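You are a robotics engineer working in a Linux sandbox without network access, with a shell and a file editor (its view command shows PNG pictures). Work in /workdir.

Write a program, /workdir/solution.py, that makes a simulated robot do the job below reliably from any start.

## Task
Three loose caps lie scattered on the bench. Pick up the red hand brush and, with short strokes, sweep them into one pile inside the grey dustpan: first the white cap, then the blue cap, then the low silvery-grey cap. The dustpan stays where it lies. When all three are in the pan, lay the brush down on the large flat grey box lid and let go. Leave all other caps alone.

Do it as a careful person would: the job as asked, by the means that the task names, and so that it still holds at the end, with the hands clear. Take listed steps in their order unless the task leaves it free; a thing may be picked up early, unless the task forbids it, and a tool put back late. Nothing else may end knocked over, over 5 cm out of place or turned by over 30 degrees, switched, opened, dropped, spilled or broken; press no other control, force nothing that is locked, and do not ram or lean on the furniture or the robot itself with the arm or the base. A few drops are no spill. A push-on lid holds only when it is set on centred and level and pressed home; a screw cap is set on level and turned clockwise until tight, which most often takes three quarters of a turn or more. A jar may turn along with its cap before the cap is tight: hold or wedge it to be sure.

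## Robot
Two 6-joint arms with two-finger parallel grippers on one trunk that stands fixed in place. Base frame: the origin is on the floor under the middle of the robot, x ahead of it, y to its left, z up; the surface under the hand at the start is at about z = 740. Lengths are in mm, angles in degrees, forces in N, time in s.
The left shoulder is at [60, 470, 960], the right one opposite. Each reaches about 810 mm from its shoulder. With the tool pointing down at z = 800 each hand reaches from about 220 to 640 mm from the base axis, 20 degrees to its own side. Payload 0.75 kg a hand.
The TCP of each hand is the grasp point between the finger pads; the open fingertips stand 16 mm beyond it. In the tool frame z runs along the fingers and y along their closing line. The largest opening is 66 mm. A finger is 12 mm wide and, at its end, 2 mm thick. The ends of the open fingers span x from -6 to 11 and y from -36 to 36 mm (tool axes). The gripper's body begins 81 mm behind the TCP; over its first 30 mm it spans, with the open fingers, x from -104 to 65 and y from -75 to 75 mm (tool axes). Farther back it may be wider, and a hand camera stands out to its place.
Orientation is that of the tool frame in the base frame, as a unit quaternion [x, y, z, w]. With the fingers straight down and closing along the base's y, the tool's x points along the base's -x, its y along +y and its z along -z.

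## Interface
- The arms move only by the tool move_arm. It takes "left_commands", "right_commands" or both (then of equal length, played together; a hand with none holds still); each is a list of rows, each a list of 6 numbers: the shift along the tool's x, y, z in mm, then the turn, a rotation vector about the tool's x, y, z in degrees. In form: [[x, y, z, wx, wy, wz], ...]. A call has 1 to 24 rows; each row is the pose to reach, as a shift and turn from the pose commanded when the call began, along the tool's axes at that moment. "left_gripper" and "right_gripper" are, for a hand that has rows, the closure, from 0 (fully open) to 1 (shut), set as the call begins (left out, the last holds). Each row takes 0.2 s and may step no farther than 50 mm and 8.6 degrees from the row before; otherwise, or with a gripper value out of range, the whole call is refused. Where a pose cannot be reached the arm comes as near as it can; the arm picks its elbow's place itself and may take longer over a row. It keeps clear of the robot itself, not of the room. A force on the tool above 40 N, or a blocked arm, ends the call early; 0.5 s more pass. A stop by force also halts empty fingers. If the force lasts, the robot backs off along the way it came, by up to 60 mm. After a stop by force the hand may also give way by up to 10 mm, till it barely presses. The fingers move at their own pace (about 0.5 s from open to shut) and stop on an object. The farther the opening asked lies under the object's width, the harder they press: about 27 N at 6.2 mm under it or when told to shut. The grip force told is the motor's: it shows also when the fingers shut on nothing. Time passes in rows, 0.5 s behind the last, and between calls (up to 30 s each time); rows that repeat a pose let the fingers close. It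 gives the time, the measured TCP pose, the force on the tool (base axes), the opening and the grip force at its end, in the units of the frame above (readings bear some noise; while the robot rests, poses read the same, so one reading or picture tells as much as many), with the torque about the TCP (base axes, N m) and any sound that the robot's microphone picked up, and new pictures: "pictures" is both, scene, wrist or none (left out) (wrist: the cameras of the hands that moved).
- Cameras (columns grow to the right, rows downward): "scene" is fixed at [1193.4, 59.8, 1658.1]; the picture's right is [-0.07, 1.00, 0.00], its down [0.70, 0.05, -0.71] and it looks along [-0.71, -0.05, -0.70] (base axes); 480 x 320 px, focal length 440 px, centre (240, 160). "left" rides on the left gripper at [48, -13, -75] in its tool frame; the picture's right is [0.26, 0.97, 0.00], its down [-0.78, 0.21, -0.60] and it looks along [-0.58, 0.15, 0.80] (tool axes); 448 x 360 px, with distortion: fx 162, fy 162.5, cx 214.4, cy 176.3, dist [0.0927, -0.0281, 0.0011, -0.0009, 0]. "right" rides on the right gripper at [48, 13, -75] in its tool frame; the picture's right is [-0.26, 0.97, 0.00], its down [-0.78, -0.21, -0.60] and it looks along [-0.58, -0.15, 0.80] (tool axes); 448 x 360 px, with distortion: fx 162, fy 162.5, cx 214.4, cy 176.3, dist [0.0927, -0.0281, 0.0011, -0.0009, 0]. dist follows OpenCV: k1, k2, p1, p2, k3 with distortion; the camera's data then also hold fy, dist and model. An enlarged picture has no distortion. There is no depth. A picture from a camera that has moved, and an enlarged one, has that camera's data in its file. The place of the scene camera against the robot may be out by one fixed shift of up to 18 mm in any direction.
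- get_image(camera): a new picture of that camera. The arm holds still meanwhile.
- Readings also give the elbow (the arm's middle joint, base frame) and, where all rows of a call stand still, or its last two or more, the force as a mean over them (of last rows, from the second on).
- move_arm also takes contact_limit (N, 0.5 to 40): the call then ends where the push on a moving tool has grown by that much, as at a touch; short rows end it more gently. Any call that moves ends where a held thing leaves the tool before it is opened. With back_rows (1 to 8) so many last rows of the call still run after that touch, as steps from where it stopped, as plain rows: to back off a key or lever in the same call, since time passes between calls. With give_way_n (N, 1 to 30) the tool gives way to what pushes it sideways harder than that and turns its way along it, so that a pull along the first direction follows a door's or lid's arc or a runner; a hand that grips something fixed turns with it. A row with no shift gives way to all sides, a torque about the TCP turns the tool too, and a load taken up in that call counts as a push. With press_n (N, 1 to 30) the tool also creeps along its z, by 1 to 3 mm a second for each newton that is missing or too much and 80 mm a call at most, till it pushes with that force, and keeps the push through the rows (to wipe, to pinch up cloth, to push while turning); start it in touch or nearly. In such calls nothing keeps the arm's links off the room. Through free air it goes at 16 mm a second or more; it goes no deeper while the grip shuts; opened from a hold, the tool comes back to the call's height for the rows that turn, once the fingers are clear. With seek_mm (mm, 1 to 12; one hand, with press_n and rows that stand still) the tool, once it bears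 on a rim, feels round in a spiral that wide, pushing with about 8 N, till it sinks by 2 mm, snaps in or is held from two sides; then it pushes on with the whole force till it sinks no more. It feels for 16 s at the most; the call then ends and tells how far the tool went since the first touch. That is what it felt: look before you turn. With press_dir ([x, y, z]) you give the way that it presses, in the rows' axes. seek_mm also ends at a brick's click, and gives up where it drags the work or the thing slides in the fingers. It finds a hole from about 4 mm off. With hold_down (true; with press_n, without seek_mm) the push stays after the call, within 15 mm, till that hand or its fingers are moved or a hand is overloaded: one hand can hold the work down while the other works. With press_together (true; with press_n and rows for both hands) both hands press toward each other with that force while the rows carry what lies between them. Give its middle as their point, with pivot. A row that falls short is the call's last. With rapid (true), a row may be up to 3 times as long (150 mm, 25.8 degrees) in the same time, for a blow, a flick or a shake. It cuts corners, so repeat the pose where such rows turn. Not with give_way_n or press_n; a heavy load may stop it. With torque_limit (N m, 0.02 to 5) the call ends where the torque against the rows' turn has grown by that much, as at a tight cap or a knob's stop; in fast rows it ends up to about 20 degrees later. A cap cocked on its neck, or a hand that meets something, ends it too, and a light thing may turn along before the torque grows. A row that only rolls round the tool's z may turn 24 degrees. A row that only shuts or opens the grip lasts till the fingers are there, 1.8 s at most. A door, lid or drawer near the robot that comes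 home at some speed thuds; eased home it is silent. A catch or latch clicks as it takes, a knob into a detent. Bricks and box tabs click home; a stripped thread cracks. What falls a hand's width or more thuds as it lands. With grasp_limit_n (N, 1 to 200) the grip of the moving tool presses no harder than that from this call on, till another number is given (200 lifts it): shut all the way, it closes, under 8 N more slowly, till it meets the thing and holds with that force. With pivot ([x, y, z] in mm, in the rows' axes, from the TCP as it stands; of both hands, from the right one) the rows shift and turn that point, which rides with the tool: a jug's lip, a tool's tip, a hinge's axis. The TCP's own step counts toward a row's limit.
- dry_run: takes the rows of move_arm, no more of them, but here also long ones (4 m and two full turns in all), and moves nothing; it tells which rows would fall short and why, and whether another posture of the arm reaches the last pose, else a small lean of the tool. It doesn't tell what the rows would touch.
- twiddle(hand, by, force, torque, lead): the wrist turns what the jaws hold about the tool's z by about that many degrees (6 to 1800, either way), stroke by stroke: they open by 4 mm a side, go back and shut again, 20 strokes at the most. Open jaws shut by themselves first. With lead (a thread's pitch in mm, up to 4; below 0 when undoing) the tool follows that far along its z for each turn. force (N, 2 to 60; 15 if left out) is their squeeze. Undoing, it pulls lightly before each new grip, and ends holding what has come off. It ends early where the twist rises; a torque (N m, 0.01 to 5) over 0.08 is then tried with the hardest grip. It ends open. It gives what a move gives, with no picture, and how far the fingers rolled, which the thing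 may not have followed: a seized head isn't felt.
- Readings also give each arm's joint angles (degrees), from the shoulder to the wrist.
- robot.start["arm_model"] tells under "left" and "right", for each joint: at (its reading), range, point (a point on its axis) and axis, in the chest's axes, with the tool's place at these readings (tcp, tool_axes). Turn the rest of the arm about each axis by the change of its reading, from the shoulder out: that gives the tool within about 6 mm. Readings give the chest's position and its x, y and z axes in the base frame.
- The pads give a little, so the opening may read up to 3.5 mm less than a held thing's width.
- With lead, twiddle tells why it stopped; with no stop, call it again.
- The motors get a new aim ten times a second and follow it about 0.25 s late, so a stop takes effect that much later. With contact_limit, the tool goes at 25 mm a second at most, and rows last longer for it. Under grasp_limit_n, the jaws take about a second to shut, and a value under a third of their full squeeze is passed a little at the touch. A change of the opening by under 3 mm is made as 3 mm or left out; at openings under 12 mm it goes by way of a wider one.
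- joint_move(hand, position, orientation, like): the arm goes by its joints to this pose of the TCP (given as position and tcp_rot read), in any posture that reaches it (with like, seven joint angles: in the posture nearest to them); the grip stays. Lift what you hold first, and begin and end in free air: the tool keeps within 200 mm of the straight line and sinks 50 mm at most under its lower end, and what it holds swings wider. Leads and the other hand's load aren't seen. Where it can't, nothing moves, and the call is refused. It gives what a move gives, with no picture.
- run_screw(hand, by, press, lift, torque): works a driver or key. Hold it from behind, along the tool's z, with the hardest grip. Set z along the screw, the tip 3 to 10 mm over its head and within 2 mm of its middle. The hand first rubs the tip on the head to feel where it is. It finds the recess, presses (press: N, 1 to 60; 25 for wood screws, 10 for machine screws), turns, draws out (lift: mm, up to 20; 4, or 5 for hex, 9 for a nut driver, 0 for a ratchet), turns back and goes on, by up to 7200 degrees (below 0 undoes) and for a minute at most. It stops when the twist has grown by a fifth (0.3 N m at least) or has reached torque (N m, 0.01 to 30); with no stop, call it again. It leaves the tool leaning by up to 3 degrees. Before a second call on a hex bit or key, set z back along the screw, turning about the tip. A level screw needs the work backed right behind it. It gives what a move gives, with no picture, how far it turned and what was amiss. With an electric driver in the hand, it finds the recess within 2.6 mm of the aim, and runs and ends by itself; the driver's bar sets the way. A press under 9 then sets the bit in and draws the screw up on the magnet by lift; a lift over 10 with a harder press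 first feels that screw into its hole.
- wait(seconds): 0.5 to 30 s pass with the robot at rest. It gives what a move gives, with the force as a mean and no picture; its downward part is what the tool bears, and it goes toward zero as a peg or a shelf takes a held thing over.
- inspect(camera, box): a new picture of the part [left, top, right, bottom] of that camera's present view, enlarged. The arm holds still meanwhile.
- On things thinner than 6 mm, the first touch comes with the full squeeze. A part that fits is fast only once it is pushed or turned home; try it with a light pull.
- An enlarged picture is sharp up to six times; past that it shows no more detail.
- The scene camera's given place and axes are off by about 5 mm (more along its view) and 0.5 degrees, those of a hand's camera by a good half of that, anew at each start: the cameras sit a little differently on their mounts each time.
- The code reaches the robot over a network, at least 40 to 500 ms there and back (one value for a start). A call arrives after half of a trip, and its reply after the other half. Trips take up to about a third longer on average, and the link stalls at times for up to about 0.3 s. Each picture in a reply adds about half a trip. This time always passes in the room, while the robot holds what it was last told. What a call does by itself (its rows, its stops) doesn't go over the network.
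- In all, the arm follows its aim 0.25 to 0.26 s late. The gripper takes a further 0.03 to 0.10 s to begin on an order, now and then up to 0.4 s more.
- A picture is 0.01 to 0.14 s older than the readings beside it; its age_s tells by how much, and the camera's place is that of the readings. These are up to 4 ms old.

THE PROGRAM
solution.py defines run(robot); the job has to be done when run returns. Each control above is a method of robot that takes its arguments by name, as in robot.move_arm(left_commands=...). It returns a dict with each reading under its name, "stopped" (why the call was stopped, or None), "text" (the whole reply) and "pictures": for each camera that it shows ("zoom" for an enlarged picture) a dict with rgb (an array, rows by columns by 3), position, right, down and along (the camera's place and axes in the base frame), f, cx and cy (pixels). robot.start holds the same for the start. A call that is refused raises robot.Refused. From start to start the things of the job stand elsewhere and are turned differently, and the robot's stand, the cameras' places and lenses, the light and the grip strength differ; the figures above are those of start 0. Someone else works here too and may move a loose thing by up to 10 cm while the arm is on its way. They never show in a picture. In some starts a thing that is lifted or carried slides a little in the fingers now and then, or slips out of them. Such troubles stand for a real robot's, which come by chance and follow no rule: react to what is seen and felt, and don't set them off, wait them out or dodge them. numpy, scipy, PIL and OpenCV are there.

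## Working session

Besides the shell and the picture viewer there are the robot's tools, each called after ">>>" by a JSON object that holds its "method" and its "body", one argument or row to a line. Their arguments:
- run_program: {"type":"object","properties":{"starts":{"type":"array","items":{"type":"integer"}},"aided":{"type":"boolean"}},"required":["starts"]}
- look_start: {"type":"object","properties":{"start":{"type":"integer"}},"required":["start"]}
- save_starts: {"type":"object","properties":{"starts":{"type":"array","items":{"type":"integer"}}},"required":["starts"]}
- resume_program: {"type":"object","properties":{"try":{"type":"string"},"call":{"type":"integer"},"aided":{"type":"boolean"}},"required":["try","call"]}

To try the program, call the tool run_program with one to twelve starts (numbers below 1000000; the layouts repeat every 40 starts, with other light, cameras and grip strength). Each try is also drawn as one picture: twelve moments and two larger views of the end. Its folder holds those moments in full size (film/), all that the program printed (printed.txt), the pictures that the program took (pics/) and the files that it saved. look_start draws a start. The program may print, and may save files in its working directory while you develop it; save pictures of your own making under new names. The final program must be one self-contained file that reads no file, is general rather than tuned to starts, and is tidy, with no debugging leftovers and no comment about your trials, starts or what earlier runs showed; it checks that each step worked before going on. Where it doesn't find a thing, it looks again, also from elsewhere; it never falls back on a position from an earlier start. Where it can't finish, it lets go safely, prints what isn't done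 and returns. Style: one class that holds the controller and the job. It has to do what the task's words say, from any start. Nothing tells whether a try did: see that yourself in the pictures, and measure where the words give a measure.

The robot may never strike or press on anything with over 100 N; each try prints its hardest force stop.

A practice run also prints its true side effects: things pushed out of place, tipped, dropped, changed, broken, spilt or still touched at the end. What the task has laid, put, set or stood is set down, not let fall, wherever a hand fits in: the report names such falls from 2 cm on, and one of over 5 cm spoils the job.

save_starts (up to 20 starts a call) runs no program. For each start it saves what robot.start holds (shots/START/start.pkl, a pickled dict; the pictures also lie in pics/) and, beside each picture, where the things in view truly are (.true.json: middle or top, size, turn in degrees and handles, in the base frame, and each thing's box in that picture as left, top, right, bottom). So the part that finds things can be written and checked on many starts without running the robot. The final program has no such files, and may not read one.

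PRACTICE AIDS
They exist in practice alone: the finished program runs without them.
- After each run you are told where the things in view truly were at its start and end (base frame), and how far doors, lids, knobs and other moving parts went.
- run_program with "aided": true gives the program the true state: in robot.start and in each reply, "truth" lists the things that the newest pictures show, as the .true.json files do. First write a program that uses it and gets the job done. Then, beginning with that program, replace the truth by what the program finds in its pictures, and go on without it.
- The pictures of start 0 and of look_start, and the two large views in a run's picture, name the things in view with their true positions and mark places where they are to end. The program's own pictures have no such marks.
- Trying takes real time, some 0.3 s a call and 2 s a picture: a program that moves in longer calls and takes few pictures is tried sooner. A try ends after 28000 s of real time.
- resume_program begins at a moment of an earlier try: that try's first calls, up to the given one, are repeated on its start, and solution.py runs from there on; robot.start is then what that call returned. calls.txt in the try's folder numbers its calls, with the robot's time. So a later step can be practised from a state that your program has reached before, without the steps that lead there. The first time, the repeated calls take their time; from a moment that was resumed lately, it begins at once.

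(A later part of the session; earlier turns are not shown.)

```bash
cd /workdir && sed -n 500,930p solution.py
```

```text
class Sweeper:
    """The controller and the job. InterruptedError ends a step that went wrong, RuntimeError the job."""

    def __init__(self, robot):
        self.robot, self.reply = robot, robot.start
        self.state = np.zeros(6 * len(SLOT))
        self.cov = np.zeros((len(self.state),) * 2)
        self.found, self.lens = set(), {}
        self.sent, self.bias = {}, {}  # the pose last commanded, and what each joint has fallen short of it
        for hand in SIDE:
            self.reset(hand, 0, JOINT_SPREAD)
            self.reset(hand + " camera", 0, MOUNT_SPREAD)
            self.rebase(hand)
        self.reset("wobble", 0, WOBBLE_SPREAD)
        self.holder, self.grip = None, None  # the hand with the brush, and its pose in the brush's frame
        self.seats, self.casts = [], []  # how each picture showed the brush in the left hand, and its colour cast
        self.doors = [DOOR_X]  # how far ahead each picture showed the machine's door
        self.pan_age, self.route, self.stroke = 0, None, None
        self.doubts, self.stuck = np.zeros(len(HOLDS)), set()  # each hold's added price; hands that found no stroke
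        self.slack = 0  # mm taken off the brush's margins where they leave no way
        self.swept, self.laid = [], False

    # ---------------------------------------------------------------- moving

    def reading(self, hand):
        return frame(self.reply[hand + "_position"], Rotation.from_quat(self.reply[hand + "_tcp_rot"]).as_matrix())

    def opening(self, hand):
        return self.reply[hand + "_gripper_width"]

    def held(self, hand):
        """The hand's grip on the brush, if it has the brush."""
        return self.grip if self.holder == hand else None

    def pose(self, hand):
        """Where the tool truly is."""
        q = inverse(hand, self.reading(hand))
        return forward(hand, q + self.state[SLOT[hand]] + FLEX * gravity(hand, q))

    def rebase(self, hand):
        """At the start and after a stop, the command is the pose that holds the arm where it is."""
        q = inverse(hand, self.reading(hand))
        self.sent[hand], self.bias[hand] = forward(hand, q - 0.75 * SAG * gravity(hand, q)), np.zeros(6)

    def anchor(self, hand):
        """After a row that fell short the command is unknown; a small move by the joints gives a known one."""
        pose = raised(forward(hand, np.clip(inverse(hand, self.reading(hand)), JOINT_LOW, JOINT_HIGH)), 15)
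        try:
            self.reply = self.robot.joint_move(hand=hand, position=pose[:3, 3].tolist(),
                                               orientation=Rotation.from_matrix(pose[:3, :3]).as_quat().tolist(),
                                               like=self.reply[hand + "_joint angles"])
        except self.robot.Refused:
            return
        if self.reply["stopped"]:
            self.rebase(hand)
        else:
            self.sent[hand] = pose

    def play(self, paths, pictures=False, **options):
        """Command these poses, one to a row."""
        count = max(map(len, paths.values()))
        paths = {hand: path + path[-1:] * (count - len(path)) for hand, path in paths.items()}
        for first in range(0, count, 24):
            call = dict(options)
            for hand, path in paths.items():
                start, part = self.sent[hand], path[first:first + 24]
                call[hand + "_commands"] = [[*local(start, pose[:3, 3]).tolist(),
                                             *(turn_between(start, pose) / DEG).tolist()] for pose in part]
            if pictures and first + 24 >= count:
                call["pictures"] = "wrist"
            self.reply = self.robot.move_arm(**call)
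            stopped, short = self.reply["stopped"], "out of reach" in self.reply["text"]
            for hand, path in paths.items():
                self.sent[hand] = path[first:first + 24][-1]
                if stopped or short:
                    self.rebase(hand)
                if short:
                    self.anchor(hand)
            if self.holder and self.opening(self.holder) < 8:
                self.note_fall()
                raise InterruptedError("the brush left the hand")
            if stopped or short:
                raise InterruptedError(stopped or "a pose was out of reach")

    def move(self, paths, touching=False, **options):
        """Take the tools through these true poses, leading each joint by its sag and friction."""
        mm, degrees = (149, 25) if options.get("rapid") else (49, 8.5)
        rows, ends = {}, {}
        for hand, path in paths.items():
            q, bias = inverse(hand, self.reading(hand)), self.bias[hand]
            load = gravity(hand, q)
            band = FRICTION + FRICTION_BY_LOAD * abs(load)
            pull = np.clip((inverse(hand, self.sent[hand]) + SAG * load + bias - q) / band, -1, 1)
            rows[hand] = [self.sent[hand]]
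            for pose in path:
                aim = np.clip(inverse(hand, pose), JOINT_LOW - 2 * DEG, JOINT_HIGH + 2 * DEG)
                load = gravity(hand, aim)
                aim -= self.state[SLOT[hand]] + FLEX * load
                pull = np.clip(pull + (aim - q) / (0.08 * DEG), -1, 1)
                if len(rows[hand]) == 1:
                    tensed = forward(hand, q - SAG * gravity(hand, q) - bias + 0.9 * pull * band)
                    rows[hand] += straight(rows[hand][-1], tensed, mm, degrees)
                led = np.clip(aim - SAG * load - bias + pull * (FRICTION + FRICTION_BY_LOAD * abs(load)), *JOINT_STOPS)
                spare = STALL_LOAD - shoulder_load(hand, pose, self.held(hand))
                slowed = 1 if options.get("rapid") else (q[1] - aim[1]) / DEG / max(0.8, 2.6 * spare)
                rows[hand] += straight(rows[hand][-1], forward(hand, led), mm, degrees, slowed)
                q = aim
            ends[hand] = q, abs(pull) > 0.99
        self.play({hand: poses[1:] for hand, poses in rows.items()}, **options)
        for hand, (aim, sliding) in ends.items():
            miss = inverse(hand, self.reading(hand)) - aim
            if not touching and abs(miss).max() < 2.5 * DEG:
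                self.bias[hand] = np.clip(self.bias[hand] + 0.5 * sliding * np.clip(miss, -0.01, 0.01), -0.02, 0.02)

    def relax(self, hand):
        """Take the strain out of the arm, so that it stays where it is when the fingers let go."""
        q = inverse(hand, self.reading(hand))
        self.play({hand: straight(self.sent[hand], forward(hand, q - SAG * gravity(hand, q)), 12, 3)}, pictures=True)

    def set_grip(self, hand, opening, force=200, pictures=False):
        closure = {hand + "_gripper": float(1 - opening / 66)}
        self.play({hand: [self.sent[hand]] * 3}, pictures, grasp_limit_n=force, **closure)

    def aloft(self, hand, pose):
        """The pose, raised so far that hand and brush pass over everything on the bench."""
        points = np.array([(0, 36, 16), (0, -36, 16), (65, 0, -70), (30, 75, -81), (30, -75, -81)], float)
        if self.holder == hand:
            pitch, slide = np.maximum(self.seat(), 0) if self.grip is GRIP["left"] else (0, 0)
            grip = raised(tipped(self.grip, -pitch), slide)
            points = np.vstack([points, local(grip, body_points(grip, 0)[:, :3])])
        return lifted(hand, pose, max(0, TRANSIT - apply(pose, points)[:, 2].min()))

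    def descent(self, hand, pose):
        """Poses from high over a pose down to it, the last steps short."""
        top = self.aloft(hand, pose)[2, 3] - pose[2, 3]
        return [lifted(hand, pose, z) for z in (130, 100, 70, 44, 24, 10) if z < top] + [pose]

    def flight(self, hand, target):
        """Poses that lead straight up, and then over to high above the target."""
        start, end = self.pose(hand), self.aloft(hand, target)
        most = MOST_LOAD + 0.1 if norm(wrist(hand, start)) < ELBOW_REACH + 10 else STALL_LOAD - 0.1
        heavy = self.holder == hand and shoulder_load(hand, start, self.grip) > most
        rise = min(75, self.aloft(hand, start)[2, 3] - start[2, 3] - 25)
        first = unloading(hand, start, rise) if heavy else []
        start = first[-1] if first else start
        top = self.aloft(hand, start)
        rise, near, far = top[2, 3] - start[2, 3], wrist(hand, end), wrist(hand, top)
        if norm(wrist(hand, start)) > EASY_REACH and norm(near) < norm(far) + 3:
            top = with_wrist(hand, top, max(norm(near) - 3, EASY_REACH), max(near[2], far[2]))
            lift = draw_in(hand, start, top)
        elif rise > 15:
            lift = [lifted(hand, start, by) for by in np.linspace(0, rise, int(rise / 36) + 2)[1:]] + [top]
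        else:
            lift = []
        path = lift + [self.aloft(hand, pose) for pose in swing(hand, top, end)]
        return first + [shifted(pose, [min(0, self.door_gap(pose, self.held(hand)) - 28), 0, 0]) for pose in path]

    def door_gap(self, pose, grip):
        """How far a hand in this pose, with the brush if a grip is given, stays from the machine's door."""
        ends = [(0, 0, 16)] if grip is None else local(grip, [(146, 0, 64), (140, 0, 0), (-146, 0, 64)])
        return np.median(self.doors) - apply(pose, ends)[:, 0].max()

    def fly(self, hand, target, **options):
        """Fly to high above the target, once the other hand is out of the way."""
        self.rest("left" if hand == "right" else "right")
        self.move({hand: self.flight(hand, target)}, **options)

    def rest(self, hand):
        target = tool([330, 540 * SIDE[hand], 1100], 20 * DEG * SIDE[hand], 0)
        if norm(self.pose(hand)[:3, 3] - target[:3, 3]) > 60:
            self.move({hand: self.flight(hand, target)})

    # ---------------------------------------------------------------- the map

    def known(self, name):
        return name in self.found

    def pose_of(self, name):
        return place(self.state[SLOT[name]])

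    def spot_of(self, name):
        return self.state[SLOT[name]][:3].copy()

    def reset(self, name, value, spread):
        """Set an entry of the state anew, independent of all that was learnt."""
        slot = SLOT[name]
        self.state[slot] = value
        self.cov[slot, :], self.cov[:, slot] = 0, 0
        self.cov[slot, slot] = np.diag(np.square(spread))

    def loosen(self, name, spread):
        self.cov[SLOT[name], SLOT[name]] += np.diag(np.square(spread))

    def guess(self, name, value):
        """Put a thing on the map at a rough place."""
        height, tilt = (3, 1.5 * DEG) if name == "brush" else (0.5, 0)
        self.reset(name, value, [60, 60, height, 0 if name in CAPS else 0.3, tilt, 0])

    def view_of(self, hand):
        """The newest picture of a hand's camera, prepared for measuring."""
        picture = self.reply["pictures"][hand]
        colour = np.log(cv2.GaussianBlur(picture["rgb"].astype(np.float32), (0, 0), 0.7) + 15)
        red = np.clip((colour[..., 0] - colour[..., 1:].max(-1) - 0.1) / 0.6, 0, 1)
        joints = inverse(hand, self.reading(hand))
        camera = frame(picture["position"], np.column_stack([picture[k] for k in ("right", "down", "along")]))
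        lens = Record(focal=np.array([picture["f"], picture.get("fy", picture["f"])]),
                      centre=np.array([picture["cx"], picture["cy"]]) - 0.5, dist=picture.get("dist", np.zeros(5)),
                      mount=np.linalg.inv(forward(hand, joints)) @ camera,
                      free={held: free_mask(hand, held, red.shape, picture["cx"]) for held in (False, True)})
        self.lens[hand] = lens
        return Record(hand=hand, lens=lens, joints=joints + FLEX * gravity(hand, joints), colour=colour, red=red,
                      grey=colour.mean(-1), free=lens.free[self.holder == hand])

    @staticmethod
    def camera(view, state):
        """Where the camera truly was, by this state."""
        joints = view.joints + state[SLOT[view.hand]] + state[SLOT["wobble"]]
        return forward(view.hand, joints) @ view.lens.mount @ place(state[SLOT[view.hand + " camera"]])

    def plan_view(self, view, image, points):
        """A picture's values at a grid of points, and where they are in free view."""
        pixels = project(view.lens, self.camera(view, self.state), points)
        return sample(image, pixels), sample(view.free, pixels)

    def solve(self, view, name, points, pixels, normals, sigma, start):
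        """Fit the state so that a thing's points lie on these pixels, along the normals.

        Returns the state, its covariance, the misses in pixels and how surprising the fit is.
        """
        def misses(state):
            seen = project(view.lens, self.camera(view, state), apply(place(state[SLOT[name]]), points))
            return ((seen - pixels) * normals).sum(-1)

        active = [i for key in (view.hand, view.hand + " camera", "wobble", name)
                  for i in range(SLOT[key].start, SLOT[key].stop) if self.cov[i, i] > 0]
        state, slope = start, np.zeros((len(points), len(start)))
        for step in range(6):
            miss = misses(state)
            if step % 3 == 0:
                for i in active:
                    slope[:, i] = (misses(state + 1e-4 * (np.arange(len(state)) == i)) - miss) / 1e-4
            noise = sigma ** 2 * (1 + (miss / (3.0 if step < 2 else 1.0)) ** 2 * (name not in CAPS))
            spread = slope @ self.cov @ slope.T
            total = spread + np.diag(noise)
            pull = np.linalg.solve(total, slope @ (state - self.state) - miss)
            state = self.state + self.cov @ slope.T @ pull
        shared = slope @ self.cov
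        return state, self.cov - shared.T @ np.linalg.solve(total, shared), misses(state), pull @ spread @ pull

    def accept(self, name, state, cov):
        self.state, self.cov = state, (cov + cov.T) / 2
        self.reset("wobble", 0, WOBBLE_SPREAD)
        self.found.add(name)

    # ---------------------------------------------------------------- things with straight edges

    def match(self, view, name, value, span, turns, most):
        """The best places of a thing's outline within span of value, as states with their scores."""
        step, pose = 4.0, place(value)
        eye = self.camera(view, self.state)[:3, 3]
        near = len(turns) < 30
        outlines = []
        for turn in turns:
            pose = place(value + [0, 0, 0, turn, 0, 0])
            points, _, dark = edge_samples(name, local(pose, eye if near else value[:3] + [0, 0, 600]))
            if name == "pan" and not near:
                points, dark = points[points[:, 0] <= PAN_LIP], dark[points[:, 0] <= PAN_LIP]
            outlines.append((apply(pose, points), dark @ pose[:3, :3].T))
        level = outlines[0][0][:, 2].mean()
        if near:
            outlines = [(eye + (p - eye) * (level - eye[2]) / (p[:, 2:] - eye[2]), d) for p, d in outlines]
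        every = np.concatenate([p[:, :2] for p, _ in outlines])
        low, count = every.min(0) - span, (2 * np.asarray(span) / step).astype(int) + 1
        image, free = self.plan_view(view, view.red if name == "brush" else view.grey,
                                     grid(low, every.max(0) + span + 3 * step, step, level))
        gx, gy = np.gradient(cv2.GaussianBlur(image, (0, 0), 1.0))
        scale = free / (np.hypot(gx, gy) + (0.008 if name == "lid" else 0.025))
        gx, gy, toll = gx * scale, gy * scale, np.float32(0.3) * free
        scores = np.zeros((len(turns), *count), np.float32)
        for score, (points, dark) in zip(scores, outlines):
            fields = {}
            for (i, j), (dx, dy) in zip(np.rint((points[:, :2] - span - low) / step).astype(int), dark[:, :2].tolist()):
                if (dx, dy) not in fields:
                    fields[dx, dy] = -(gx * dx + gy * dy) / max(np.hypot(dx, dy), 0.1) - toll
                score += fields[dx, dy][i:i + count[0], j:j + count[1]]
        shifts = (np.moveaxis(np.indices(count), 0, -1) * step - span)
        if near:
            scores -= 1.5 * np.log1p((norm(shifts) / 10) ** 2 + (np.array(turns)[:, None, None] / (4 * DEG)) ** 2)
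        best = scores.max(0)
        return [(value + [*shifts[i, j], 0, turns[scores[:, i, j].argmax()], 0, 0], best[i, j])
                for i, j in peaks(best, -np.inf, 5, most)]

    def snap(self, view, name, state, span):
        """For each visible edge point of a thing, the nearby edge in the picture."""
        camera, pose = self.camera(view, state), place(state[SLOT[name]])
        points, along, dark = edge_samples(name, local(pose, camera[:3, 3]))
        pixels, ahead, aside = (project(view.lens, camera, apply(pose, points + by)) for by in (0, along, dark))
        normals = (ahead - pixels)[:, ::-1] * [1, -1] / np.maximum(norm(ahead - pixels), 1e-9)[:, None]
        normals *= np.sign(((aside - pixels) * normals).sum(-1))[:, None]
        offsets = np.arange(-span - 1, span + 1.1, 0.25)
        profile = sample(view.red if name == "brush" else view.grey,
                         pixels[:, None] + offsets[:, None] * normals[:, None])
        drop, offsets = profile[:, :-8] - profile[:, 8:], offsets[4:-4]
        best = (drop * np.exp(-0.5 * (offsets / span) ** 2)).argmax(1)
        visible = (sample(view.free, pixels[None])[0] > 0) & (norm(apply(pose, points) - camera[:3, 3]) < 800)
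        least = {"brush": 0.2, "lid": 0.025}.get(name, 0.07)
        good = visible & (drop[np.arange(len(best)), best] > least) & (abs(offsets[best]) < span)
        return points[good], (pixels + offsets[best, None] * normals)[good], normals[good], visible.sum()

    def fit(self, view, name, value):
        """Pull a thing's outline from value onto the picture's edges; the map stays as it is."""
        state = self.state.copy()
        state[SLOT[name]] = value
        for span in (14, 7, 3, 2) if name == "brush" else (5, 3, 2):
            points, pixels, normals, visible = self.snap(view, name, state, span)
            if len(points) < 10:
                return Record(score=-np.inf, sure=False, visible=visible)
            state, cov, miss, surprise = self.solve(view, name, points, pixels, normals, 1.5, state)
        hits = int((abs(miss) < 1).sum())
        return Record(state=state, cov=cov, surprise=surprise, visible=visible, score=hits - 0.7 * (visible - hits),
                      sure=hits >= max(14, 0.55 * visible))

    def try_anew(self, view, name, value):
        """Like fit, but as if the thing had never been seen."""
        kept = self.state.copy(), self.cov.copy()
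        self.guess(name, value)
        result = self.fit(view, name, value)
        self.state, self.cov = kept
        return result

    def track(self, view, name):
        """Update a known thing from a view: True if seen, False if missing, None if out of view."""
        value = self.state[SLOT[name]].copy()
        expected = self.snap(view, name, self.state, 2)[3]
        if expected < 14:
            return None
        span, turns = (40, 2) if name == "bench" else (110, 7)
        turns, results = np.arange(-turns, turns + 1) * 3 * DEG, []
        for moved, _ in self.match(view, name, value, (span, span), turns, 2 if name == "pan" else 1):
            result = self.fit(view, name, moved)
            if name != "bench" and (not result.sure or result.surprise > 25):
                result = self.try_anew(view, name, moved)
                result.sure &= result.score > 18
                result.score -= 8  # a thing more likely stays where it is
            results.append(result)
        result = max(results, key=lambda result: (result.sure, result.score))
        if not result.sure or result.surprise > 25:
            return False if expected > 25 else None
        self.accept(name, result.state, result.cov)
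        return True

    def search(self, views, name, middle, span, turns, z=BENCH, pitch=0.0, roll=0.0):
        """Look for a thing anywhere in a region of these views and put it on the map."""
        rough = [(score, view, value) for view in views
                 for value, score in self.match(view, name, np.array([*middle, z, 0, pitch, roll]), span, turns, 2)]
        results = []
        for _, view, value in sorted(rough, key=lambda found: -found[0])[:4]:
            starts = [value]
            if name == "pan":
                starts.append(value + [*(PAN_LIP * way(value[3])), np.pi, 0, 0])
            for start in starts:
                (start, _), = self.match(view, name, start, (24, 24), np.arange(-2, 3) * 2 * DEG, 1)
                results.append((self.try_anew(view, name, start), view))
        best, first = max(results, key=lambda found: found[0].score)
        if not best.sure or best.score < 15:
            return False
        self.accept(name, best.state, best.cov)
        for view in views:
            if view is not first:
                self.track(view, name)
        return True

    def search_brush(self, views, middle, span, z=BENCH):
        """Search for the brush in each way that it can rest and point; keep what all views bear out best."""
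        before, outcomes = (self.state, self.cov), []
        for (height, pitch, roll), turns in product(RESTS, np.split(ALL_ROUND, 2)):
            self.state, self.cov = (part.copy() for part in before)
            if self.search(views, "brush", middle, span, turns, z + height, pitch, roll):
                support = [self.brush_support(view) for view in views]
                outcomes.append((sum(support) + 5 * (roll == 0), self.state, self.cov))
        _, self.state, self.cov = max(outcomes, key=lambda outcome: outcome[0], default=(0, *before))
        return bool(outcomes)

    def brush_support(self, view):
        """How well a view agrees with the map's brush: in its outline, and in where the yellow bristles are."""
        points, _, _, visible = self.snap(view, "brush", self.state, 2)
        brush, support = self.pose_of("brush"), 1.7 * len(points) - 0.7 * visible
        eye = local(brush, self.camera(view, self.state)[:3, 3])
        if visible > 20 and eye[2] < abs(eye[1]):
            colour, free = self.plan_view(view, view.colour, apply(brush, grid((10, -8), (110, 9), 4, 22)))
            yellow = colour[..., 1] - colour[..., 2] - np.median(view.colour[:110, :, 1] - view.colour[:110, :, 2])
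            support += 15 * free.mean() * np.sign(np.median(yellow) - 0.13)
        return support

    # ---------------------------------------------------------------- caps

    def rings(self, view, low, high):
        """What looks like a cap in a region: its rim's middle, and how blue and how white it is."""
        def response(z):
            return ring_response(*self.plan_view(view, view.colour, grid(low, high, 2.0, z)), 2.0)

        low, high = low - CAP_RADIUS, high + CAP_RADIUS
        foot = cv2.dilate(response(BENCH + 2), np.ones((5, 5)))
        scores = {height: 0.6 * response(BENCH + height + 1) + 0.4 * foot for height in set(CAPS.values())}
        circle = np.array([way(a) for a in np.arange(0, 360, 15) * DEG])
        camera, found = self.camera(view, self.state), []
        eye = camera[:3, 3]
        for i, j in peaks(np.maximum(*scores.values()), 0.43, 18, 6):
            around = np.s_[max(i - 4, 0):i + 5, max(j - 4, 0):j + 5]
            rims, fits = {}, {}
            for height, score in scores.items():
                fits[height] = score[around].max()
                weight = np.maximum(score[around] - 0.8 * fits[height], 1e-9)
                cells = grid(low, high, 2.0, BENCH + height + 1)[around]
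                rims[height] = (cells * weight[..., None]).sum((0, 1)) / weight.sum()
            rim = rims[max(fits, key=fits.get)]
            colour, free = self.plan_view(view, view.colour, rim + np.array([12, 20, 25, 55])[:, None, None] * circle)
            cut_off = min(*(rim[:2] - low), *(high - rim[:2])) < CAP_RADIUS + 6
            if cut_off or free[2].mean() < 0.8 or norm(rim - eye) > 700 or self.edge_room(rim) < 0:
                continue
            around = np.percentile(colour[3], 65, axis=0)
            tint = np.median(colour[:2], (0, 1)) - around
            blue, light = tint[2] - tint[0], np.percentile(colour[:3].mean(-1), 20) - around.mean()
            stain = blue < -0.2 and light < -0.1 and max(fits.values()) < 0.52
            if not stain:
                pixels = {height: project(view.lens, camera, rims[height]) for height in rims}
                found.append(Record(view=view, spot=rim, rims=rims, pixels=pixels, score=max(fits.values()),
                                    blue=blue, light=light))
        return found
```

```bash
cd /workdir && sed -n 930,1410p solution.py
```

```text
    def see_cap(self, name, ring):
        """Update a cap from a ring that was taken for it."""
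        view, height = ring.view, CAPS[name] + 1
        rim = ring.rims[CAPS[name]]
        value = np.array([*rim[:2], BENCH, 0, 0, 0])
        if not self.known(name) or norm(rim[:2] - self.spot_of(name)[:2]) > 9:
            self.guess(name, value)
        start = self.state.copy()
        start[SLOT[name]] = value
        pixel = ring.pixels[CAPS[name]]
        state, cov, _, _ = self.solve(view, name, np.array([(0, 0, height)] * 2), pixel, np.eye(2), 1.2, start)
        self.accept(name, state, cov)

    def track_caps(self, view, middle, lost):
        """Update the caps that a view shows round a place, and give their names; a lost cap may be anywhere."""
        rings = self.rings(view, middle[:2] - 170, middle[:2] + 170)

        def merit(name, ring):
            if ring is None:
                return 0.0
            if (ring.blue > 0.35) != (name == "blue"):
                return -np.inf
            spread = 8 + min(12, np.sqrt(self.cov[SLOT[name], SLOT[name]][0, 0]))
            looks = {"white": 8 * min(0, ring.light - 0.05), "grey": -4 * max(0, ring.light - 0.1), "blue": 2}[name]
            strayed = np.log1p((norm((ring.spot - self.spot_of(name))[:2]) / spread) ** 2)
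            if self.stroke and self.stroke.name == name:  # the brush may have left it behind
                track = np.linspace(self.stroke.start, self.spot_of(name), 9)
                strayed = min(strayed, 0.8 + np.log1p((norm((ring.spot - track)[:, :2]).min() / spread) ** 2))
            return 16 * (ring.score - 0.36) + looks - (min(strayed, 2.2) if name == lost else strayed)

        best = max(permutations(rings + [None] * len(CAPS), len(CAPS)), key=lambda pick: sum(map(merit, CAPS, pick)))
        seen = [(name, ring) for name, ring in zip(CAPS, best) if ring]
        for name, ring in seen:
            self.see_cap(name, ring)
        return [name for name, _ in seen]

    def search_caps(self, views):
        """Find the caps anywhere in these views and tell them apart by their colour."""
        groups = []
        rings = [ring for view in views for ring in self.rings(view, np.array([150, -350]), np.array([820, 560]))]
        for ring in sorted(rings, key=lambda ring: -ring.score):
            near = [group for group in groups if norm((group[0].spot - ring.spot)[:2]) < 32]
            if near:
                near[0].append(ring)
            elif ring.score > 0.52:
                groups.append([ring])
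        groups.sort(key=lambda group: -sum(ring.score - 0.4 for ring in group))
        blue = [group for group in groups if group[0].blue > 0.35]
        pale = [group for group in groups if group[0].blue <= 0.35][:2]
        pale.sort(key=lambda group: -min(ring.light for ring in group))
        if not blue or len(pale) < 2:
            return False
        white, grey = (min(ring.light for ring in group) for group in pale)
        if white < grey + 0.08:
            return False
        for name, group in zip(CAPS, (pale[0], blue[0], pale[1])):
            for ring in reversed(group):
                self.see_cap(name, ring)
        return True

    # ---------------------------------------------------------------- looking

    def survey(self):
        """Find everything, from more and more places till all is found."""
        views = []
        for stations in SURVEY:
            for station in stations:
                targets = {hand: tool(at, heading * DEG, tilt * DEG)
                           for hand, (at, heading, tilt) in zip(SIDE, (station[:3], station[3:]))}
                self.move({hand: self.flight(hand, target) for hand, target in targets.items()}, pictures=True)
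                views += [self.view_of(hand) for hand in SIDE]
            left, right = views[0::2], views[1::2]
            if not self.known("pan"):
                self.search(left[-len(stations):], "pan", (520, 300), (300, 320), ALL_ROUND)
            if not self.known("bench"):
                self.search(left, "bench", (210, 500), (80, 220), np.arange(-3, 4) * 2 * DEG)
            if not self.known("lid"):
                self.search(right, "lid", (560, -300), (220, 300), np.arange(0, 180, 3) * DEG)
                for view, name in product(views, ("lid", "bench")):
                    if self.known(name) and (view.hand == "left") == (name == "lid"):
                        self.track(view, name)
            if not self.known("brush"):
                self.search_brush(right, (360, -280), (240, 340))
            if self.known("bench") and not self.known("white"):
                self.search_caps(views)
            missing = [name for name in (*EDGES, *CAPS) if not self.known(name)]
            if not missing:
                return
        raise RuntimeError("not found: " + ", ".join(missing))

    def viewpoint(self, hand, wanted, welcome, tried):
        """A pose from which the hand's camera sees the wanted points, and if it can the welcome ones."""
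        holding, lens, land = self.holder == hand, self.lens[hand], self.terrain(CAPS)
        if holding:
            tilts, heights, aims = (40, 26), (0, 60), ((-0.62, -0.66), (-0.85, -0.58), (-0.5, -0.5), (-0.9, -0.8))
        else:
            tilts, heights, aims = (0, 18, 36), (110, 190), ((0.1, -0.55), (0.5, -0.5), (-0.2, -0.7), (0.05, -0.3))
        points, middle = np.vstack([wanted, welcome]), wanted.mean(0)
        now, options = inverse(hand, self.pose(hand)), []
        for heading, tilt, height in product(np.arange(0, 360, 15) * DEG, tilts, heights):
            upright = tool(shoulder(hand) * [1, 1, 0] + [250, 0, 0], heading, tilt * DEG)
            upright = raised(upright, self.aloft(hand, upright)[2, 3] + height)
            for x, y in aims:
                camera = upright @ lens.mount
                ray = camera[:3, :3] @ [x * SIDE[hand], y, 1]
                pose = shifted(upright, middle - camera[:3, 3] - ray * (middle[2] - camera[2, 3]) / ray[2])
                if not reachable(hand, pose, self.held(hand)) or self.door_gap(pose, self.held(hand)) < 28:
                    continue
                camera = pose @ lens.mount
                eye = camera[:3, 3]
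                seen = sample(lens.free[holding], project(lens, camera, points)[None])[0] > 0
                sight = points + (eye - points) * (np.linspace(3, 50, 30)[:, None, None] / (eye[2] - points[:, 2:]))
                seen &= (land.height[cells_at(sight)] < sight[..., 2] - BENCH).all(0)
                score = 10 * seen[:len(wanted)].mean() + 2.5 * seen[len(wanted):].sum() / max(len(welcome), 1)
                score -= 0.8 * abs(inverse(hand, pose) - now).max() + norm(eye - middle) / 250
                score -= 0.15 * max(0, 35 - np.arctan2(eye[2] - middle[2], norm((eye - middle)[:2])) / DEG)
                options.append((score - sum(4 * np.exp(-(norm(eye - other) / 110) ** 2) for other in tried), pose))
        return max(options, key=lambda option: option[0])[1] if options else None

    def look(self, hand, wanted, welcome=np.zeros((0, 3)), tried=None):
        """Take a picture of some points, and update the pan, the lid and the bench from it."""
        if self.holder == "left" and self.seat()[1] > MOST_SLIDE:
            self.put_aside()
        pose = self.viewpoint(hand, wanted, welcome, tried or [])
        if pose is None:
            return None
        self.fly(hand, pose, pictures=True)
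        view = self.view_of(hand)
        if tried is not None:
            tried.append((pose @ view.lens.mount)[:3, 3])
        self.loosen(hand, WOBBLE_SPREAD / 2)
        self.loosen("pan", [1.5, 1.5, 0, 0.3 * DEG, 0, 0])
        bare = self.without_caps(view)
        view.seen = {name: self.track(bare, name) for name in ("pan", "bench", "lid")}
        self.pan_age = {True: 0, None: self.pan_age + 1, False: np.inf}[view.seen["pan"]]
        self.note_seat(view)
        self.note_door(view)
        return view

    def note_door(self, view):
        """Measure how far ahead the machine stands, if the view looks down on the lower edge of its yellow door."""
        camera = self.camera(view, self.state)
        edge = grid((DOOR_X - 40, camera[1, 3] - 400), (DOOR_X + 160, camera[1, 3] + 400), 4, DOOR_Z)
        above, below = (sample(view.colour, project(view.lens, camera, edge + [0, 0, z])) for z in (4, -4))
        fitting = (above[..., 1] - above[..., 2] > 0.5) & (below[..., 0] - below[..., 1] < 0.2)
        votes = (fitting * np.maximum(0, np.exp(above[..., 1]) - np.exp(below[..., 1]))).sum(1)
        if votes.max() > 4000 and camera[2, 3] - DOOR_Z > (DOOR_X - camera[0, 3]) / 3:
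            self.doors.append(edge[votes > 0.8 * votes.max(), 0, 0].mean())

    def without_caps(self, view):
        """The view, with the places where the map has caps left out."""
        camera, free = self.camera(view, self.state), view.free.copy()
        for name, height in CAPS.items():
            outline = [(CAP_RADIUS + 5) * way(a) + [0, 0, z] for a in ALL_ROUND[::6] for z in (0, height + 5)]
            pixels = project(view.lens, camera, self.spot_of(name) + outline)
            if local(camera, self.spot_of(name))[2] > 60:
                cv2.fillConvexPoly(free, cv2.convexHull(pixels.astype(np.int32)), 0)
        return Record(**{**vars(view), "free": free})

    def note_seat(self, view):
        """Measure how the brush sits in the left hand, by where its head ends and how wide its handle shows."""
        if not self.holder == view.hand == "left":
            return
        lens, camera, middle = view.lens, GRIP["left"] @ view.lens.mount, np.array([GRIP_ALONG, 0, HANDLE_HEIGHT])
        slopes = np.arange(24, -40, -0.25) * DEG
        ends = middle + [[rot_y(slope) @ [HEAD_ARM, side, -0.5] for slope in slopes] for side in range(-12, 13, 4)]
        self.casts.append(np.median((view.colour - view.grey[..., None])[(view.free > 0) & (view.red < 0.1)], 0))
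        colour = sample(view.colour, project(lens, camera, ends)) - np.median(self.casts, 0)
        red, green, blue = np.moveaxis(colour, -1, 0)
        pink = np.median(red - green - 0.11 * np.maximum(0, green - blue), 0)
        slope = slopes[np.clip(pink - 0.12, -0.1, 0.03).cumsum().argmax()]
        pixels = grid((170, 1), (440, 170), 3, 0)[..., :2].reshape(-1, 2)
        rays = cv2.undistortPoints(((pixels - lens.centre) / lens.focal)[:, None], np.eye(3), np.array(lens.dist))[:, 0]
        rays = np.column_stack([rays, np.ones(len(rays))]) @ camera[:3, :3].T
        votes = np.where(sample(view.red, pixels[None])[0] > 0.25, 1, -0.6)

        def agreement(seat):
            axis, offset = rot_y(slope - seat[0] / HEAD_ARM)[:, 0], middle + [0, seat[1], -seat[0]] - camera[:3, 3]
            across = np.cross(axis, rays)
            ahead = np.cross(across, axis) @ offset > 0
            return (ahead & (abs(across @ offset) < HANDLE_RADIUS * norm(across))) @ votes

        slide, _ = max(product(range(-12, 27), (-3, -1.5, 0, 1.5, 3)), key=agreement)
        self.seats.append((slope, slide + 3.5))  # the handle's corners make it look that much nearer

    def seat(self):
        """The pitch of the brush in the left hand and how far it has slid down; in doubt, its tip is taken as low."""
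        slope, slide = np.maximum(np.median(self.seats[-3:], 0), self.seats[-1])
        return slope - slide / HEAD_ARM, slide

    def lip_points(self):
        return apply(self.pose_of("pan"), list(product((0, PAN_LIP), np.linspace(-118, 118, 7), [8])))

    def find_pan(self, hand):
        views, tried = [], []
        for _ in range(4):
            view = self.look(hand, self.lip_points(), tried=tried)
            if view is None:
                break
            views.append(view)
            if view.seen["pan"]:
                return
        if not views or not self.search(views, "pan", self.spot_of("pan")[:2], (160, 160), ALL_ROUND):
            raise RuntimeError("the dustpan isn't to be seen")
        self.pan_age = 0

    def find_cap(self, name):
        """Look at a cap: where it should be, where it was, then round that place, then all over the bench."""
        last, tried = self.spot_of(name), []
        spots = [last] * 2 + [self.stroke.start if self.stroke else last] * 2
        spots += [last + 100 * way(a * DEG) for a in range(0, 360, 72)]
        spots += sorted(grid((270, -150), (760, 560), 160, BENCH).reshape(-1, 3), key=lambda spot: norm(spot - last))
        ring = np.array([r * way(a * DEG) + [0, 0, z] for r, z in ((29, 10), (48, 26)) for a in range(0, 360, 45)])
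        for count in range(len(spots)):
            spot = spots[count]
            near = norm(spot - self.spot_of("pan")) < 260
            view = self.look("left", spot + ring, self.lip_points()[:None if near else 0], tried)
            if view is not None and name in self.track_caps(view, spot, name if count else None):
                if not count or norm(self.spot_of(name) - spot) < 40:
                    return
                spots.insert(count + 1, self.spot_of(name))
        raise RuntimeError(f"the {name} cap isn't to be seen")

    def brush_points(self):
        return apply(self.pose_of("brush"), list(product(np.linspace(-160, 160, 9), (-30, 30), [HANDLE_HEIGHT])))

    def over_lid(self, points):
        return (abs(local(self.pose_of("lid"), points)[..., :2]) < LID_HALF).all(-1)

    def find_brush(self):
        """Look at the brush from two places or more, with the nearer hand, and find out how it lies."""
        last, views, tried = self.spot_of("brush"), [], []
        points, z = self.brush_points(), BENCH + LID_HEIGHT * self.over_lid(apply(self.pose_of("brush"), BRUSH_MIDDLE))
        for shift in [np.zeros(3)] * 3 + [170 * way(a * DEG) for a in range(0, 360, 60)]:
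            view = self.look("left" if (last + shift)[1] > -30 else "right", points + shift, tried=tried)
            views += [view] if view is not None else []
            if len(views) > 1 and self.search_brush(views[-3:], (last + shift)[:2], (170, 170), z):
                return
        self.found.discard("brush")
        self.survey()

    def check_brush(self, hand):
        """Whether the hand sees the brush, its butt too, from close by where the map has it; the map is refined."""
        before, tried = self.spot_of("brush"), []
        self.loosen("brush", [4, 4, 1, 1 * DEG, 0, 0])
        for _ in range(3):
            view = self.look(hand, self.brush_points(), tried=tried)
            if view is None or not self.track(view, "brush") or norm(self.spot_of("brush") - before) > 25:
                return False
            if (self.snap(view, "brush", self.state, 2)[0][:, 0] < -128).sum() > 2:
                break
        return True

    # ---------------------------------------------------------------- planning

    def terrain(self, without=()):
        """The heights of the things on the bench, cell by cell, and the room round them at each level."""
        height = np.zeros(CELLS, np.uint8)

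        def paint(image, pose, x0, x1, y0, y1, value):
            corners = apply(pose, [(x0, y0, 0), (x1, y0, 0), (x1, y1, 0), (x0, y1, 0)])[:, :2]
            cv2.fillConvexPoly(image, np.rint((corners - CORNER)[:, ::-1] / CELL * 16).astype(np.int32), value, shift=4)

        pan, caps = self.pose_of("pan"), np.zeros(CELLS, np.uint8)
        paint(height, self.pose_of("lid"), -LID_HALF[0], LID_HALF[0], -LID_HALF[1], LID_HALF[1], int(LID_HEIGHT))
        for depth, side in product(range(0, 170, 7), (1, -1)):
            paint(height, pan, depth, PAN_DEPTH, 119.5 * side, 121.5 * side, int(8 + 0.27 * depth))
        paint(height, pan, PAN_DEPTH - 3, PAN_DEPTH, -PAN_HALF, PAN_HALF, 51)
        paint(height, pan, PAN_DEPTH, PAN_LENGTH, -12, 12, 64)
        for name in CAPS.keys() - set(without):
            middle = np.rint((self.spot_of(name)[:2] - CORNER)[::-1] / CELL).astype(int).tolist()
            for image in [height] + [caps] * (name in self.swept):
                cv2.circle(image, middle, int(CAP_RADIUS / CELL), 26 if image is height else 1, -1)

        def room(blocked):
            return CELL * (np.minimum(cv2.distanceTransform(np.uint8(~blocked), cv2.DIST_L2, 5).ravel(), 400) - 0.5)

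        floor = np.zeros(CELLS, np.uint8)
        paint(floor, pan, 0, PAN_DEPTH, -PAN_HALF, PAN_HALF, 1)
        return Record(height=height.ravel(), room=np.array([room(height > level) for level in LEVELS]),
                      outside=room((height > 0) | (floor > 0)), inside=room((height > 0) & (caps == 0)))

    def edge_room(self, points):
        """How far points lie within the bench's edges."""
        at = local(self.pose_of("bench"), points)
        return np.minimum(np.minimum(at[..., 0], BENCH_DEPTH - at[..., 0]), -at[..., 1])

    def brush_room(self, land, spots, direction, height, hand="left"):
        """For each hold and each place of the cap: how much room the brush has; negative out of reach."""
        grip, cells = GRIP[hand], cells_at(spots)
        body = body_points(grip, WIDTH[hand])
        x, y = spots[:, :2].T.astype(np.float32)
        rooms = []
        for hold in HOLDS:
            brush = brush_at_cap(direction, hold, height)
            points, pose = apply(brush, body[:, :3]), brush @ grip
            levels, high = level_at(points[:, 2]), points[:, 2] > BENCH + 25
            door = np.float32(self.door_gap(pose, grip)) - x
            room = np.minimum(x + np.float32((points[:, 0] - body[:, 3])[high].min() - PLATFORM_X - 4), 3 * (door - 24))
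            for level, offset, radius in zip(levels.tolist(), cell_offsets(points).tolist(), body[:, 3].tolist()):
                if level < len(LEVELS) - 1:
                    np.minimum(room, land.room[level].take(cells + offset, mode="clip") - radius, out=room)
            (wx, wy, wz), (zx, zy, zz) = wrist(hand, pose).tolist(), pose[:3, 2].tolist()
            radius = np.maximum(np.hypot(x + wx, y + wy), 1)
            ex, ey = (x + wx) / radius, (y + wy) / radius
            slant = np.minimum(np.hypot(radius, wz) / 604, 1)
            droop = np.arccos(slant) - np.arctan2(wz, radius)
            bend = -(ex * zx + ey * zy) * np.sin(droop) - zz * np.cos(droop)
            room = np.minimum(room, 2 * np.minimum(float(np.sqrt(REACH ** 2 - wz ** 2)) - radius,
                                                   x + float(platform_gap(pose[:3, 3] - 55 * pose[:3, 2]))))
            outward = ex * float(np.cos(direction)) + ey * float(np.sin(direction)) > -0.3
            by_elbow = (outward & (door > 52)) * np.minimum(0.5 * (ELBOW_REACH + 4 - np.hypot(radius, wz)), 8)
            room = np.minimum(room, np.maximum(100 * (MOST_LOAD - shoulder_load(hand, pose, grip, x, y)), by_elbow))
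            hx, hy = brush[:2, 0].tolist()
            easy = (bend > 0.22) & (radius > LEAST_RADIUS + 5) & (ex * hx + ey * hy > -0.85)
            rooms.append(np.where(easy & (hand == "left" or hold[3] == 0), room + self.slack, -1))
        return np.array(rooms)

    def cap_room(self, land, spots, turn):
        """How much room a cap has at these places when it moves at this angle to the way into the pan."""
        deep = local(self.pose_of("pan"), spots)[..., 0] > PAN_LIP + 20
        room = np.where(deep | (abs(turn) < 50 * DEG), land.inside[cells_at(spots)], land.outside[cells_at(spots)])
        room = np.minimum(room - CAP_RADIUS, self.edge_room(spots) - 8)
        for name in self.swept:
            room = np.where(norm(spots - self.spot_of(name)) < 2 * CAP_RADIUS - 14, -1, room)
        return room

    @staticmethod
    def price(brush_room, cap_room, start, end, turn):
        """The price of strokes from start to end (in the pan's frame), for each hold."""
        side, along, pitch, roll = HOLDS.T[..., None]
        length = norm(end - start)
        mouth = (abs(end[:, 1]) < PAN_HALF) & (end[:, 0] < PAN_DEPTH) & (abs(turn) < 50 * DEG)
        mounts = mouth & (start[:, 0] < OVER_LIP) & (end[:, 0] > -38)
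        mounting = np.where(end[:, 0] < -12, np.inf, 1 + (start[:, 0] < -55) + 6 * turn ** 2)
        awkward = 0.9 * roll ** 2 + 0.15 * (along < 50) + 0.35 * (along > 100) + 1.2 * (pitch - 3 * DEG)
        awkward += 0.7 * (pitch == 5.5 * DEG) + (along == DIPPED) * (4 + abs(side) * np.where(pitch < 20 * DEG, 3, 0.7))
        unfit = 14 * roll ** 2 + 1.5 * (along < 50) + 8 * (pitch - 3 * DEG) + 1e3 * (along == DIPPED)
        travel = 1 + length / 200 + 0.4 * (length / 140) ** 2 + crowding(cap_room) + np.where(mounts, mounting, 0)
        return np.float32(awkward) + crowding(brush_room) + np.float32(unfit) * mounts + np.float32(travel)

    def pile_price(self, spots):
        """The price of leaving the next cap at these places: low where it adds well to the pile."""
        depth, side, _ = np.moveaxis(local(self.pose_of("pan"), spots), -1, 0)
        inside = (depth > PAN_LIP + CAP_RADIUS) & (depth < PAN_DEPTH - CAP_RADIUS) & (abs(side) < PAN_HALF - CAP_RADIUS)
        if not self.swept:
            return np.where(inside, (depth - 145) ** 2 / 350 + side ** 2 / 700, np.inf)
        apart = np.array([np.maximum(0, norm(spots - self.spot_of(name)) - 2 * CAP_RADIUS) for name in self.swept])
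        price = apart.min(0) ** 2 / 90 + apart.max(0) ** 2 / 300 + np.maximum(0, 90 - depth) ** 2 / 120
        if len(self.swept) == 1:
            price += np.maximum(0, 125 - depth) ** 2 / 900
        return np.where(inside, price, np.inf)

    def chart(self, name, land):
        """The price of the cheapest way to the pile from every place, on a 10 mm grid in the pan's frame."""
        pan = self.pose_of("pan")
        nodes = grid((-950, -950), (951, 951), 10, 0)
        world = apply(pan, nodes) * [1, 1, 0] + [0, 0, BENCH]
        used = (self.cap_room(land, world, 0) > 0) & (world[..., 1] > -300) & (norm(world - shoulder("left")) < 960)
        rows, columns = np.nonzero(used)
        number = np.full(used.shape, len(rows))
        number[used] = np.arange(len(rows))
        nodes, spots, costs, targets = nodes[used], world[used], [], []
        steps = [(a, b) for a, b in product(range(-4, 5), repeat=2) if sorted((abs(a), abs(b))) in
                 ([0, 1], [1, 4], [1, 2], [1, 1])]
        for a, b in steps:
            turn, step = np.arctan2(b, a), 10 * np.array([a, b, 0])
            direction = self.state[SLOT["pan"]][3] + turn
            brush = np.pad(self.brush_room(land, spots, direction, CAPS[name]), ((0, 0), (0, 1)))
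            cap = np.append(self.cap_room(land, spots, turn), 0)
            run_up = self.brush_room(land, spots - RUN_UP * way(direction), direction, CAPS[name])
            run = np.minimum(brush[:, :-1], run_up)
            run[DRAGS], path = brush[DRAGS, :-1], np.inf
            for count in range(1, int((LONGEST + 5) / norm(step)) + 1):
                target = number[np.clip(rows + count * a, 0, 190), np.clip(columns + count * b, 0, 190)]
                run, path = np.minimum(run, brush[:, target]), np.minimum(path, cap[target])
                if count * norm(step) > 19:
                    costs.append(self.price(run, path, nodes, nodes + count * step, turn).min(0))
                    targets.append(target)
        costs, targets = np.array(costs), np.array(targets)
        values = np.full(used.shape, 1e3, np.float32)
        values[used] = np.minimum(self.pile_price(spots), 1e3)
        for _ in range(60):
            risky = values + 0.1 * np.minimum(cv2.dilate(values, np.ones((3, 3))) - values, 20)
            better = np.minimum(values[used], (costs + np.append(risky[used], np.inf)[targets]).min(0))
            if (values[used] - better).max() < 1e-3:
                break
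            values[used] = better
        return Record(name=name, values=risky, pan=pan, things=self.landmarks(name))

    def landmarks(self, name):
        others = [self.spot_of(other) for other in (*CAPS, "lid") if other != name]
        pan = apply(self.pose_of("pan"), [(0, 120, 0), (0, -120, 0), (PAN_LENGTH, 0, 0)])
        return np.vstack([others, pan, (np.median(self.doors), 0, 0)])

    def next_stroke(self, name):
        """The best next stroke for a cap, or None if none is of use."""
        hand, land, cap, pan = self.holder, self.terrain([name]), self.spot_of(name), self.pose_of("pan")
        if not self.route or self.route.name != name or norm(self.route.things - self.landmarks(name)).max() > 10:
            self.route = self.chart(name, land)
        lengths = np.arange(0, LONGEST + 1, 5)
        start, options = np.repeat(local(pan, cap)[None], len(lengths), 0), []
        for turn in np.arange(-23, 25) * 7.5 * DEG:
            direction = self.state[SLOT["pan"]][3] + turn
            ends = cap + lengths[:, None] * way(direction)
            gap = (-CAP_RADIUS - start[0, 0]) / max(np.cos(turn), 0.1)
            inward = abs(turn) < 50 * DEG and start[0, 0] < OVER_LIP
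            flicks = inward and gap < LIP_GAP + 10 and abs(start[0, 1]) < PAN_HALF
            run_ups = np.array([max(RUN_UP, -FLICK_FROM - gap) if flicks else RUN_UP, RUN_UP])
            spots = np.vstack([cap - run_ups[:, None] * way(direction), ends])
            room = self.brush_room(land, spots, direction, CAPS[name], hand)
            room[DRAGS, :2] = room[DRAGS, 2:3]
            run = np.minimum.accumulate(room[:, 1:], 1)[:, 1:]
            path = self.cap_room(land, ends, turn)
            path = np.minimum.accumulate(np.where((lengths < 20) & (path > path[0] - 0.5), np.maximum(path, 12), path))
            after = np.minimum(self.value_at(ends), self.pile_price(ends))
            if hand == "right":
                after = np.minimum(after, 200) + np.maximum(0, from_shoulder("left", ends) - EASY_SWEEP + 30) / 5
            price = self.price(run, path, start, local(pan, ends), turn) + after + 1.5 * flicks * (room[:, :1] < 8)
            price += self.doubts[:, None]
            price[:, lengths < 15] = np.inf
            for h, k in zip(*np.unravel_index(np.argsort(price, None)[:4], price.shape)):
                options.append(Record(price=price[h, k], direction=direction, hold=HOLDS[h], length=lengths[k], gap=gap,
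                                      run_up=0 if DRAGS[h] else run_ups[int(room[h, 0] < 8)], start=cap, drags=DRAGS[h],
                                      mounts=inward and gap < lengths[k] and self.in_pan(ends[k], OVER_LIP), name=name))
        for stroke in sorted(options, key=lambda option: option.price):
            if stroke.price >= min(self.pile_price(cap) - 0.5, 500):
                break
            ends = [self.stroke_pose(name, stroke, at) for at in (-stroke.run_up, stroke.length)]
            if all(reachable(hand, tipped(pose, slack), self.grip, np.inf) for pose in ends for slack in (0, 3 * DEG)):
                return stroke
        return None

    def learn(self, stroke, cap):
        """Make the place that a stroke began at as dear as it proved to be, and doubt a hold that missed the cap."""
        nodes = apply(self.route.pan, grid((-950, -950), (951, 951), 10, 0))
        near = norm((nodes - stroke.start)[..., :2]) < 11
        if self.holder == "left":
            self.route.values[near] = np.maximum(self.route.values[near], stroke.price)
        missed = norm(cap - stroke.start) < min(0.4 * stroke.length, 12) and not stroke.mounts
        missed |= stroke.mounts and stroke.gap < LIP_GAP + 10 and not self.in_pan(cap, OVER_LIP)
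        alike = (HOLDS[:, 2:] == stroke.hold[2:]).sum(1) + (HOLDS[:, 1] == stroke.hold[1])
        self.doubts = self.doubts + alike ** 2 / 6 if missed else self.doubts / 2

    def value_at(self, spots):
        """The chart's price at these places; a dead end next door counts as dear, not as endless."""
        at = local(self.route.pan, spots)[:, 1::-1] / 10 + 95
        corners = np.floor(at).astype(int)[:, None] + np.array(list(product((0, 1), repeat=2)))
        values = self.route.values[corners[..., 1].clip(0, 190), corners[..., 0].clip(0, 190)]
        weights = np.prod(1 - abs(at[:, None] - corners), -1)
        return (np.minimum(values, values.min(1, keepdims=True) + 25) * weights).sum(1)

    def in_pan(self, spot, least):
        depth, side, _ = local(self.pose_of("pan"), spot)
        return bool(least < depth < PAN_DEPTH and abs(side) < PAN_HALF)

    def free_spot(self, grips, near, margin=20):
        """A pose in which the brush stands clear on the bench and can be held by each (hand, grip).

        Its bristles keep the margin from the bench's edges.
        """
        land, options = self.terrain(), []
        spots = grid((260, -260), (700, 560), 20, BENCH).reshape(-1, 3)
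        body = np.vstack([body_points(grip, 66) for _, grip in grips])
        for heading in np.arange(0, 360, 15) * DEG:
            points = spots[:, None] + body[:, :3] @ rot_z(heading).T
            levels = level_at(points[0, :, 2])
            room = np.where(levels == 0, land.outside[cells_at(points)], land.room[levels, cells_at(points)])
            room = (np.minimum(room, points[..., 0] - PLATFORM_X) - body[:, 3]).min(1)
            edge = self.edge_room(points[:, levels == 0]).min(1)
            room = np.minimum(room, edge - margin)
            price = 2 * crowding(room - 10) + np.maximum(0, 70 - room) / 30 + np.maximum(0, 100 - edge) / 25
            price += np.maximum(0, PLATFORM_X + 165 - points[:, levels == 0, 0].min(1)) / 50  # room to topple
            price += norm(spots - near[:3, 3]) / 250 + abs(wrap(heading - np.arctan2(near[1, 0], near[0, 0]))) / 2
            options += [(p, frame(spot, rot_z(heading))) for p, spot in zip(price, spots) if np.isfinite(p)]
        for _, pose in sorted(options, key=lambda option: option[0]):
            if all(reachable(hand, shifted(pose @ held, 12 * way(a * DEG)), grip) for hand, grip in grips
                   for held in (grip, eased(hand, grip)) for a in range(0, 360, 90)):
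                return pose
        return None
```

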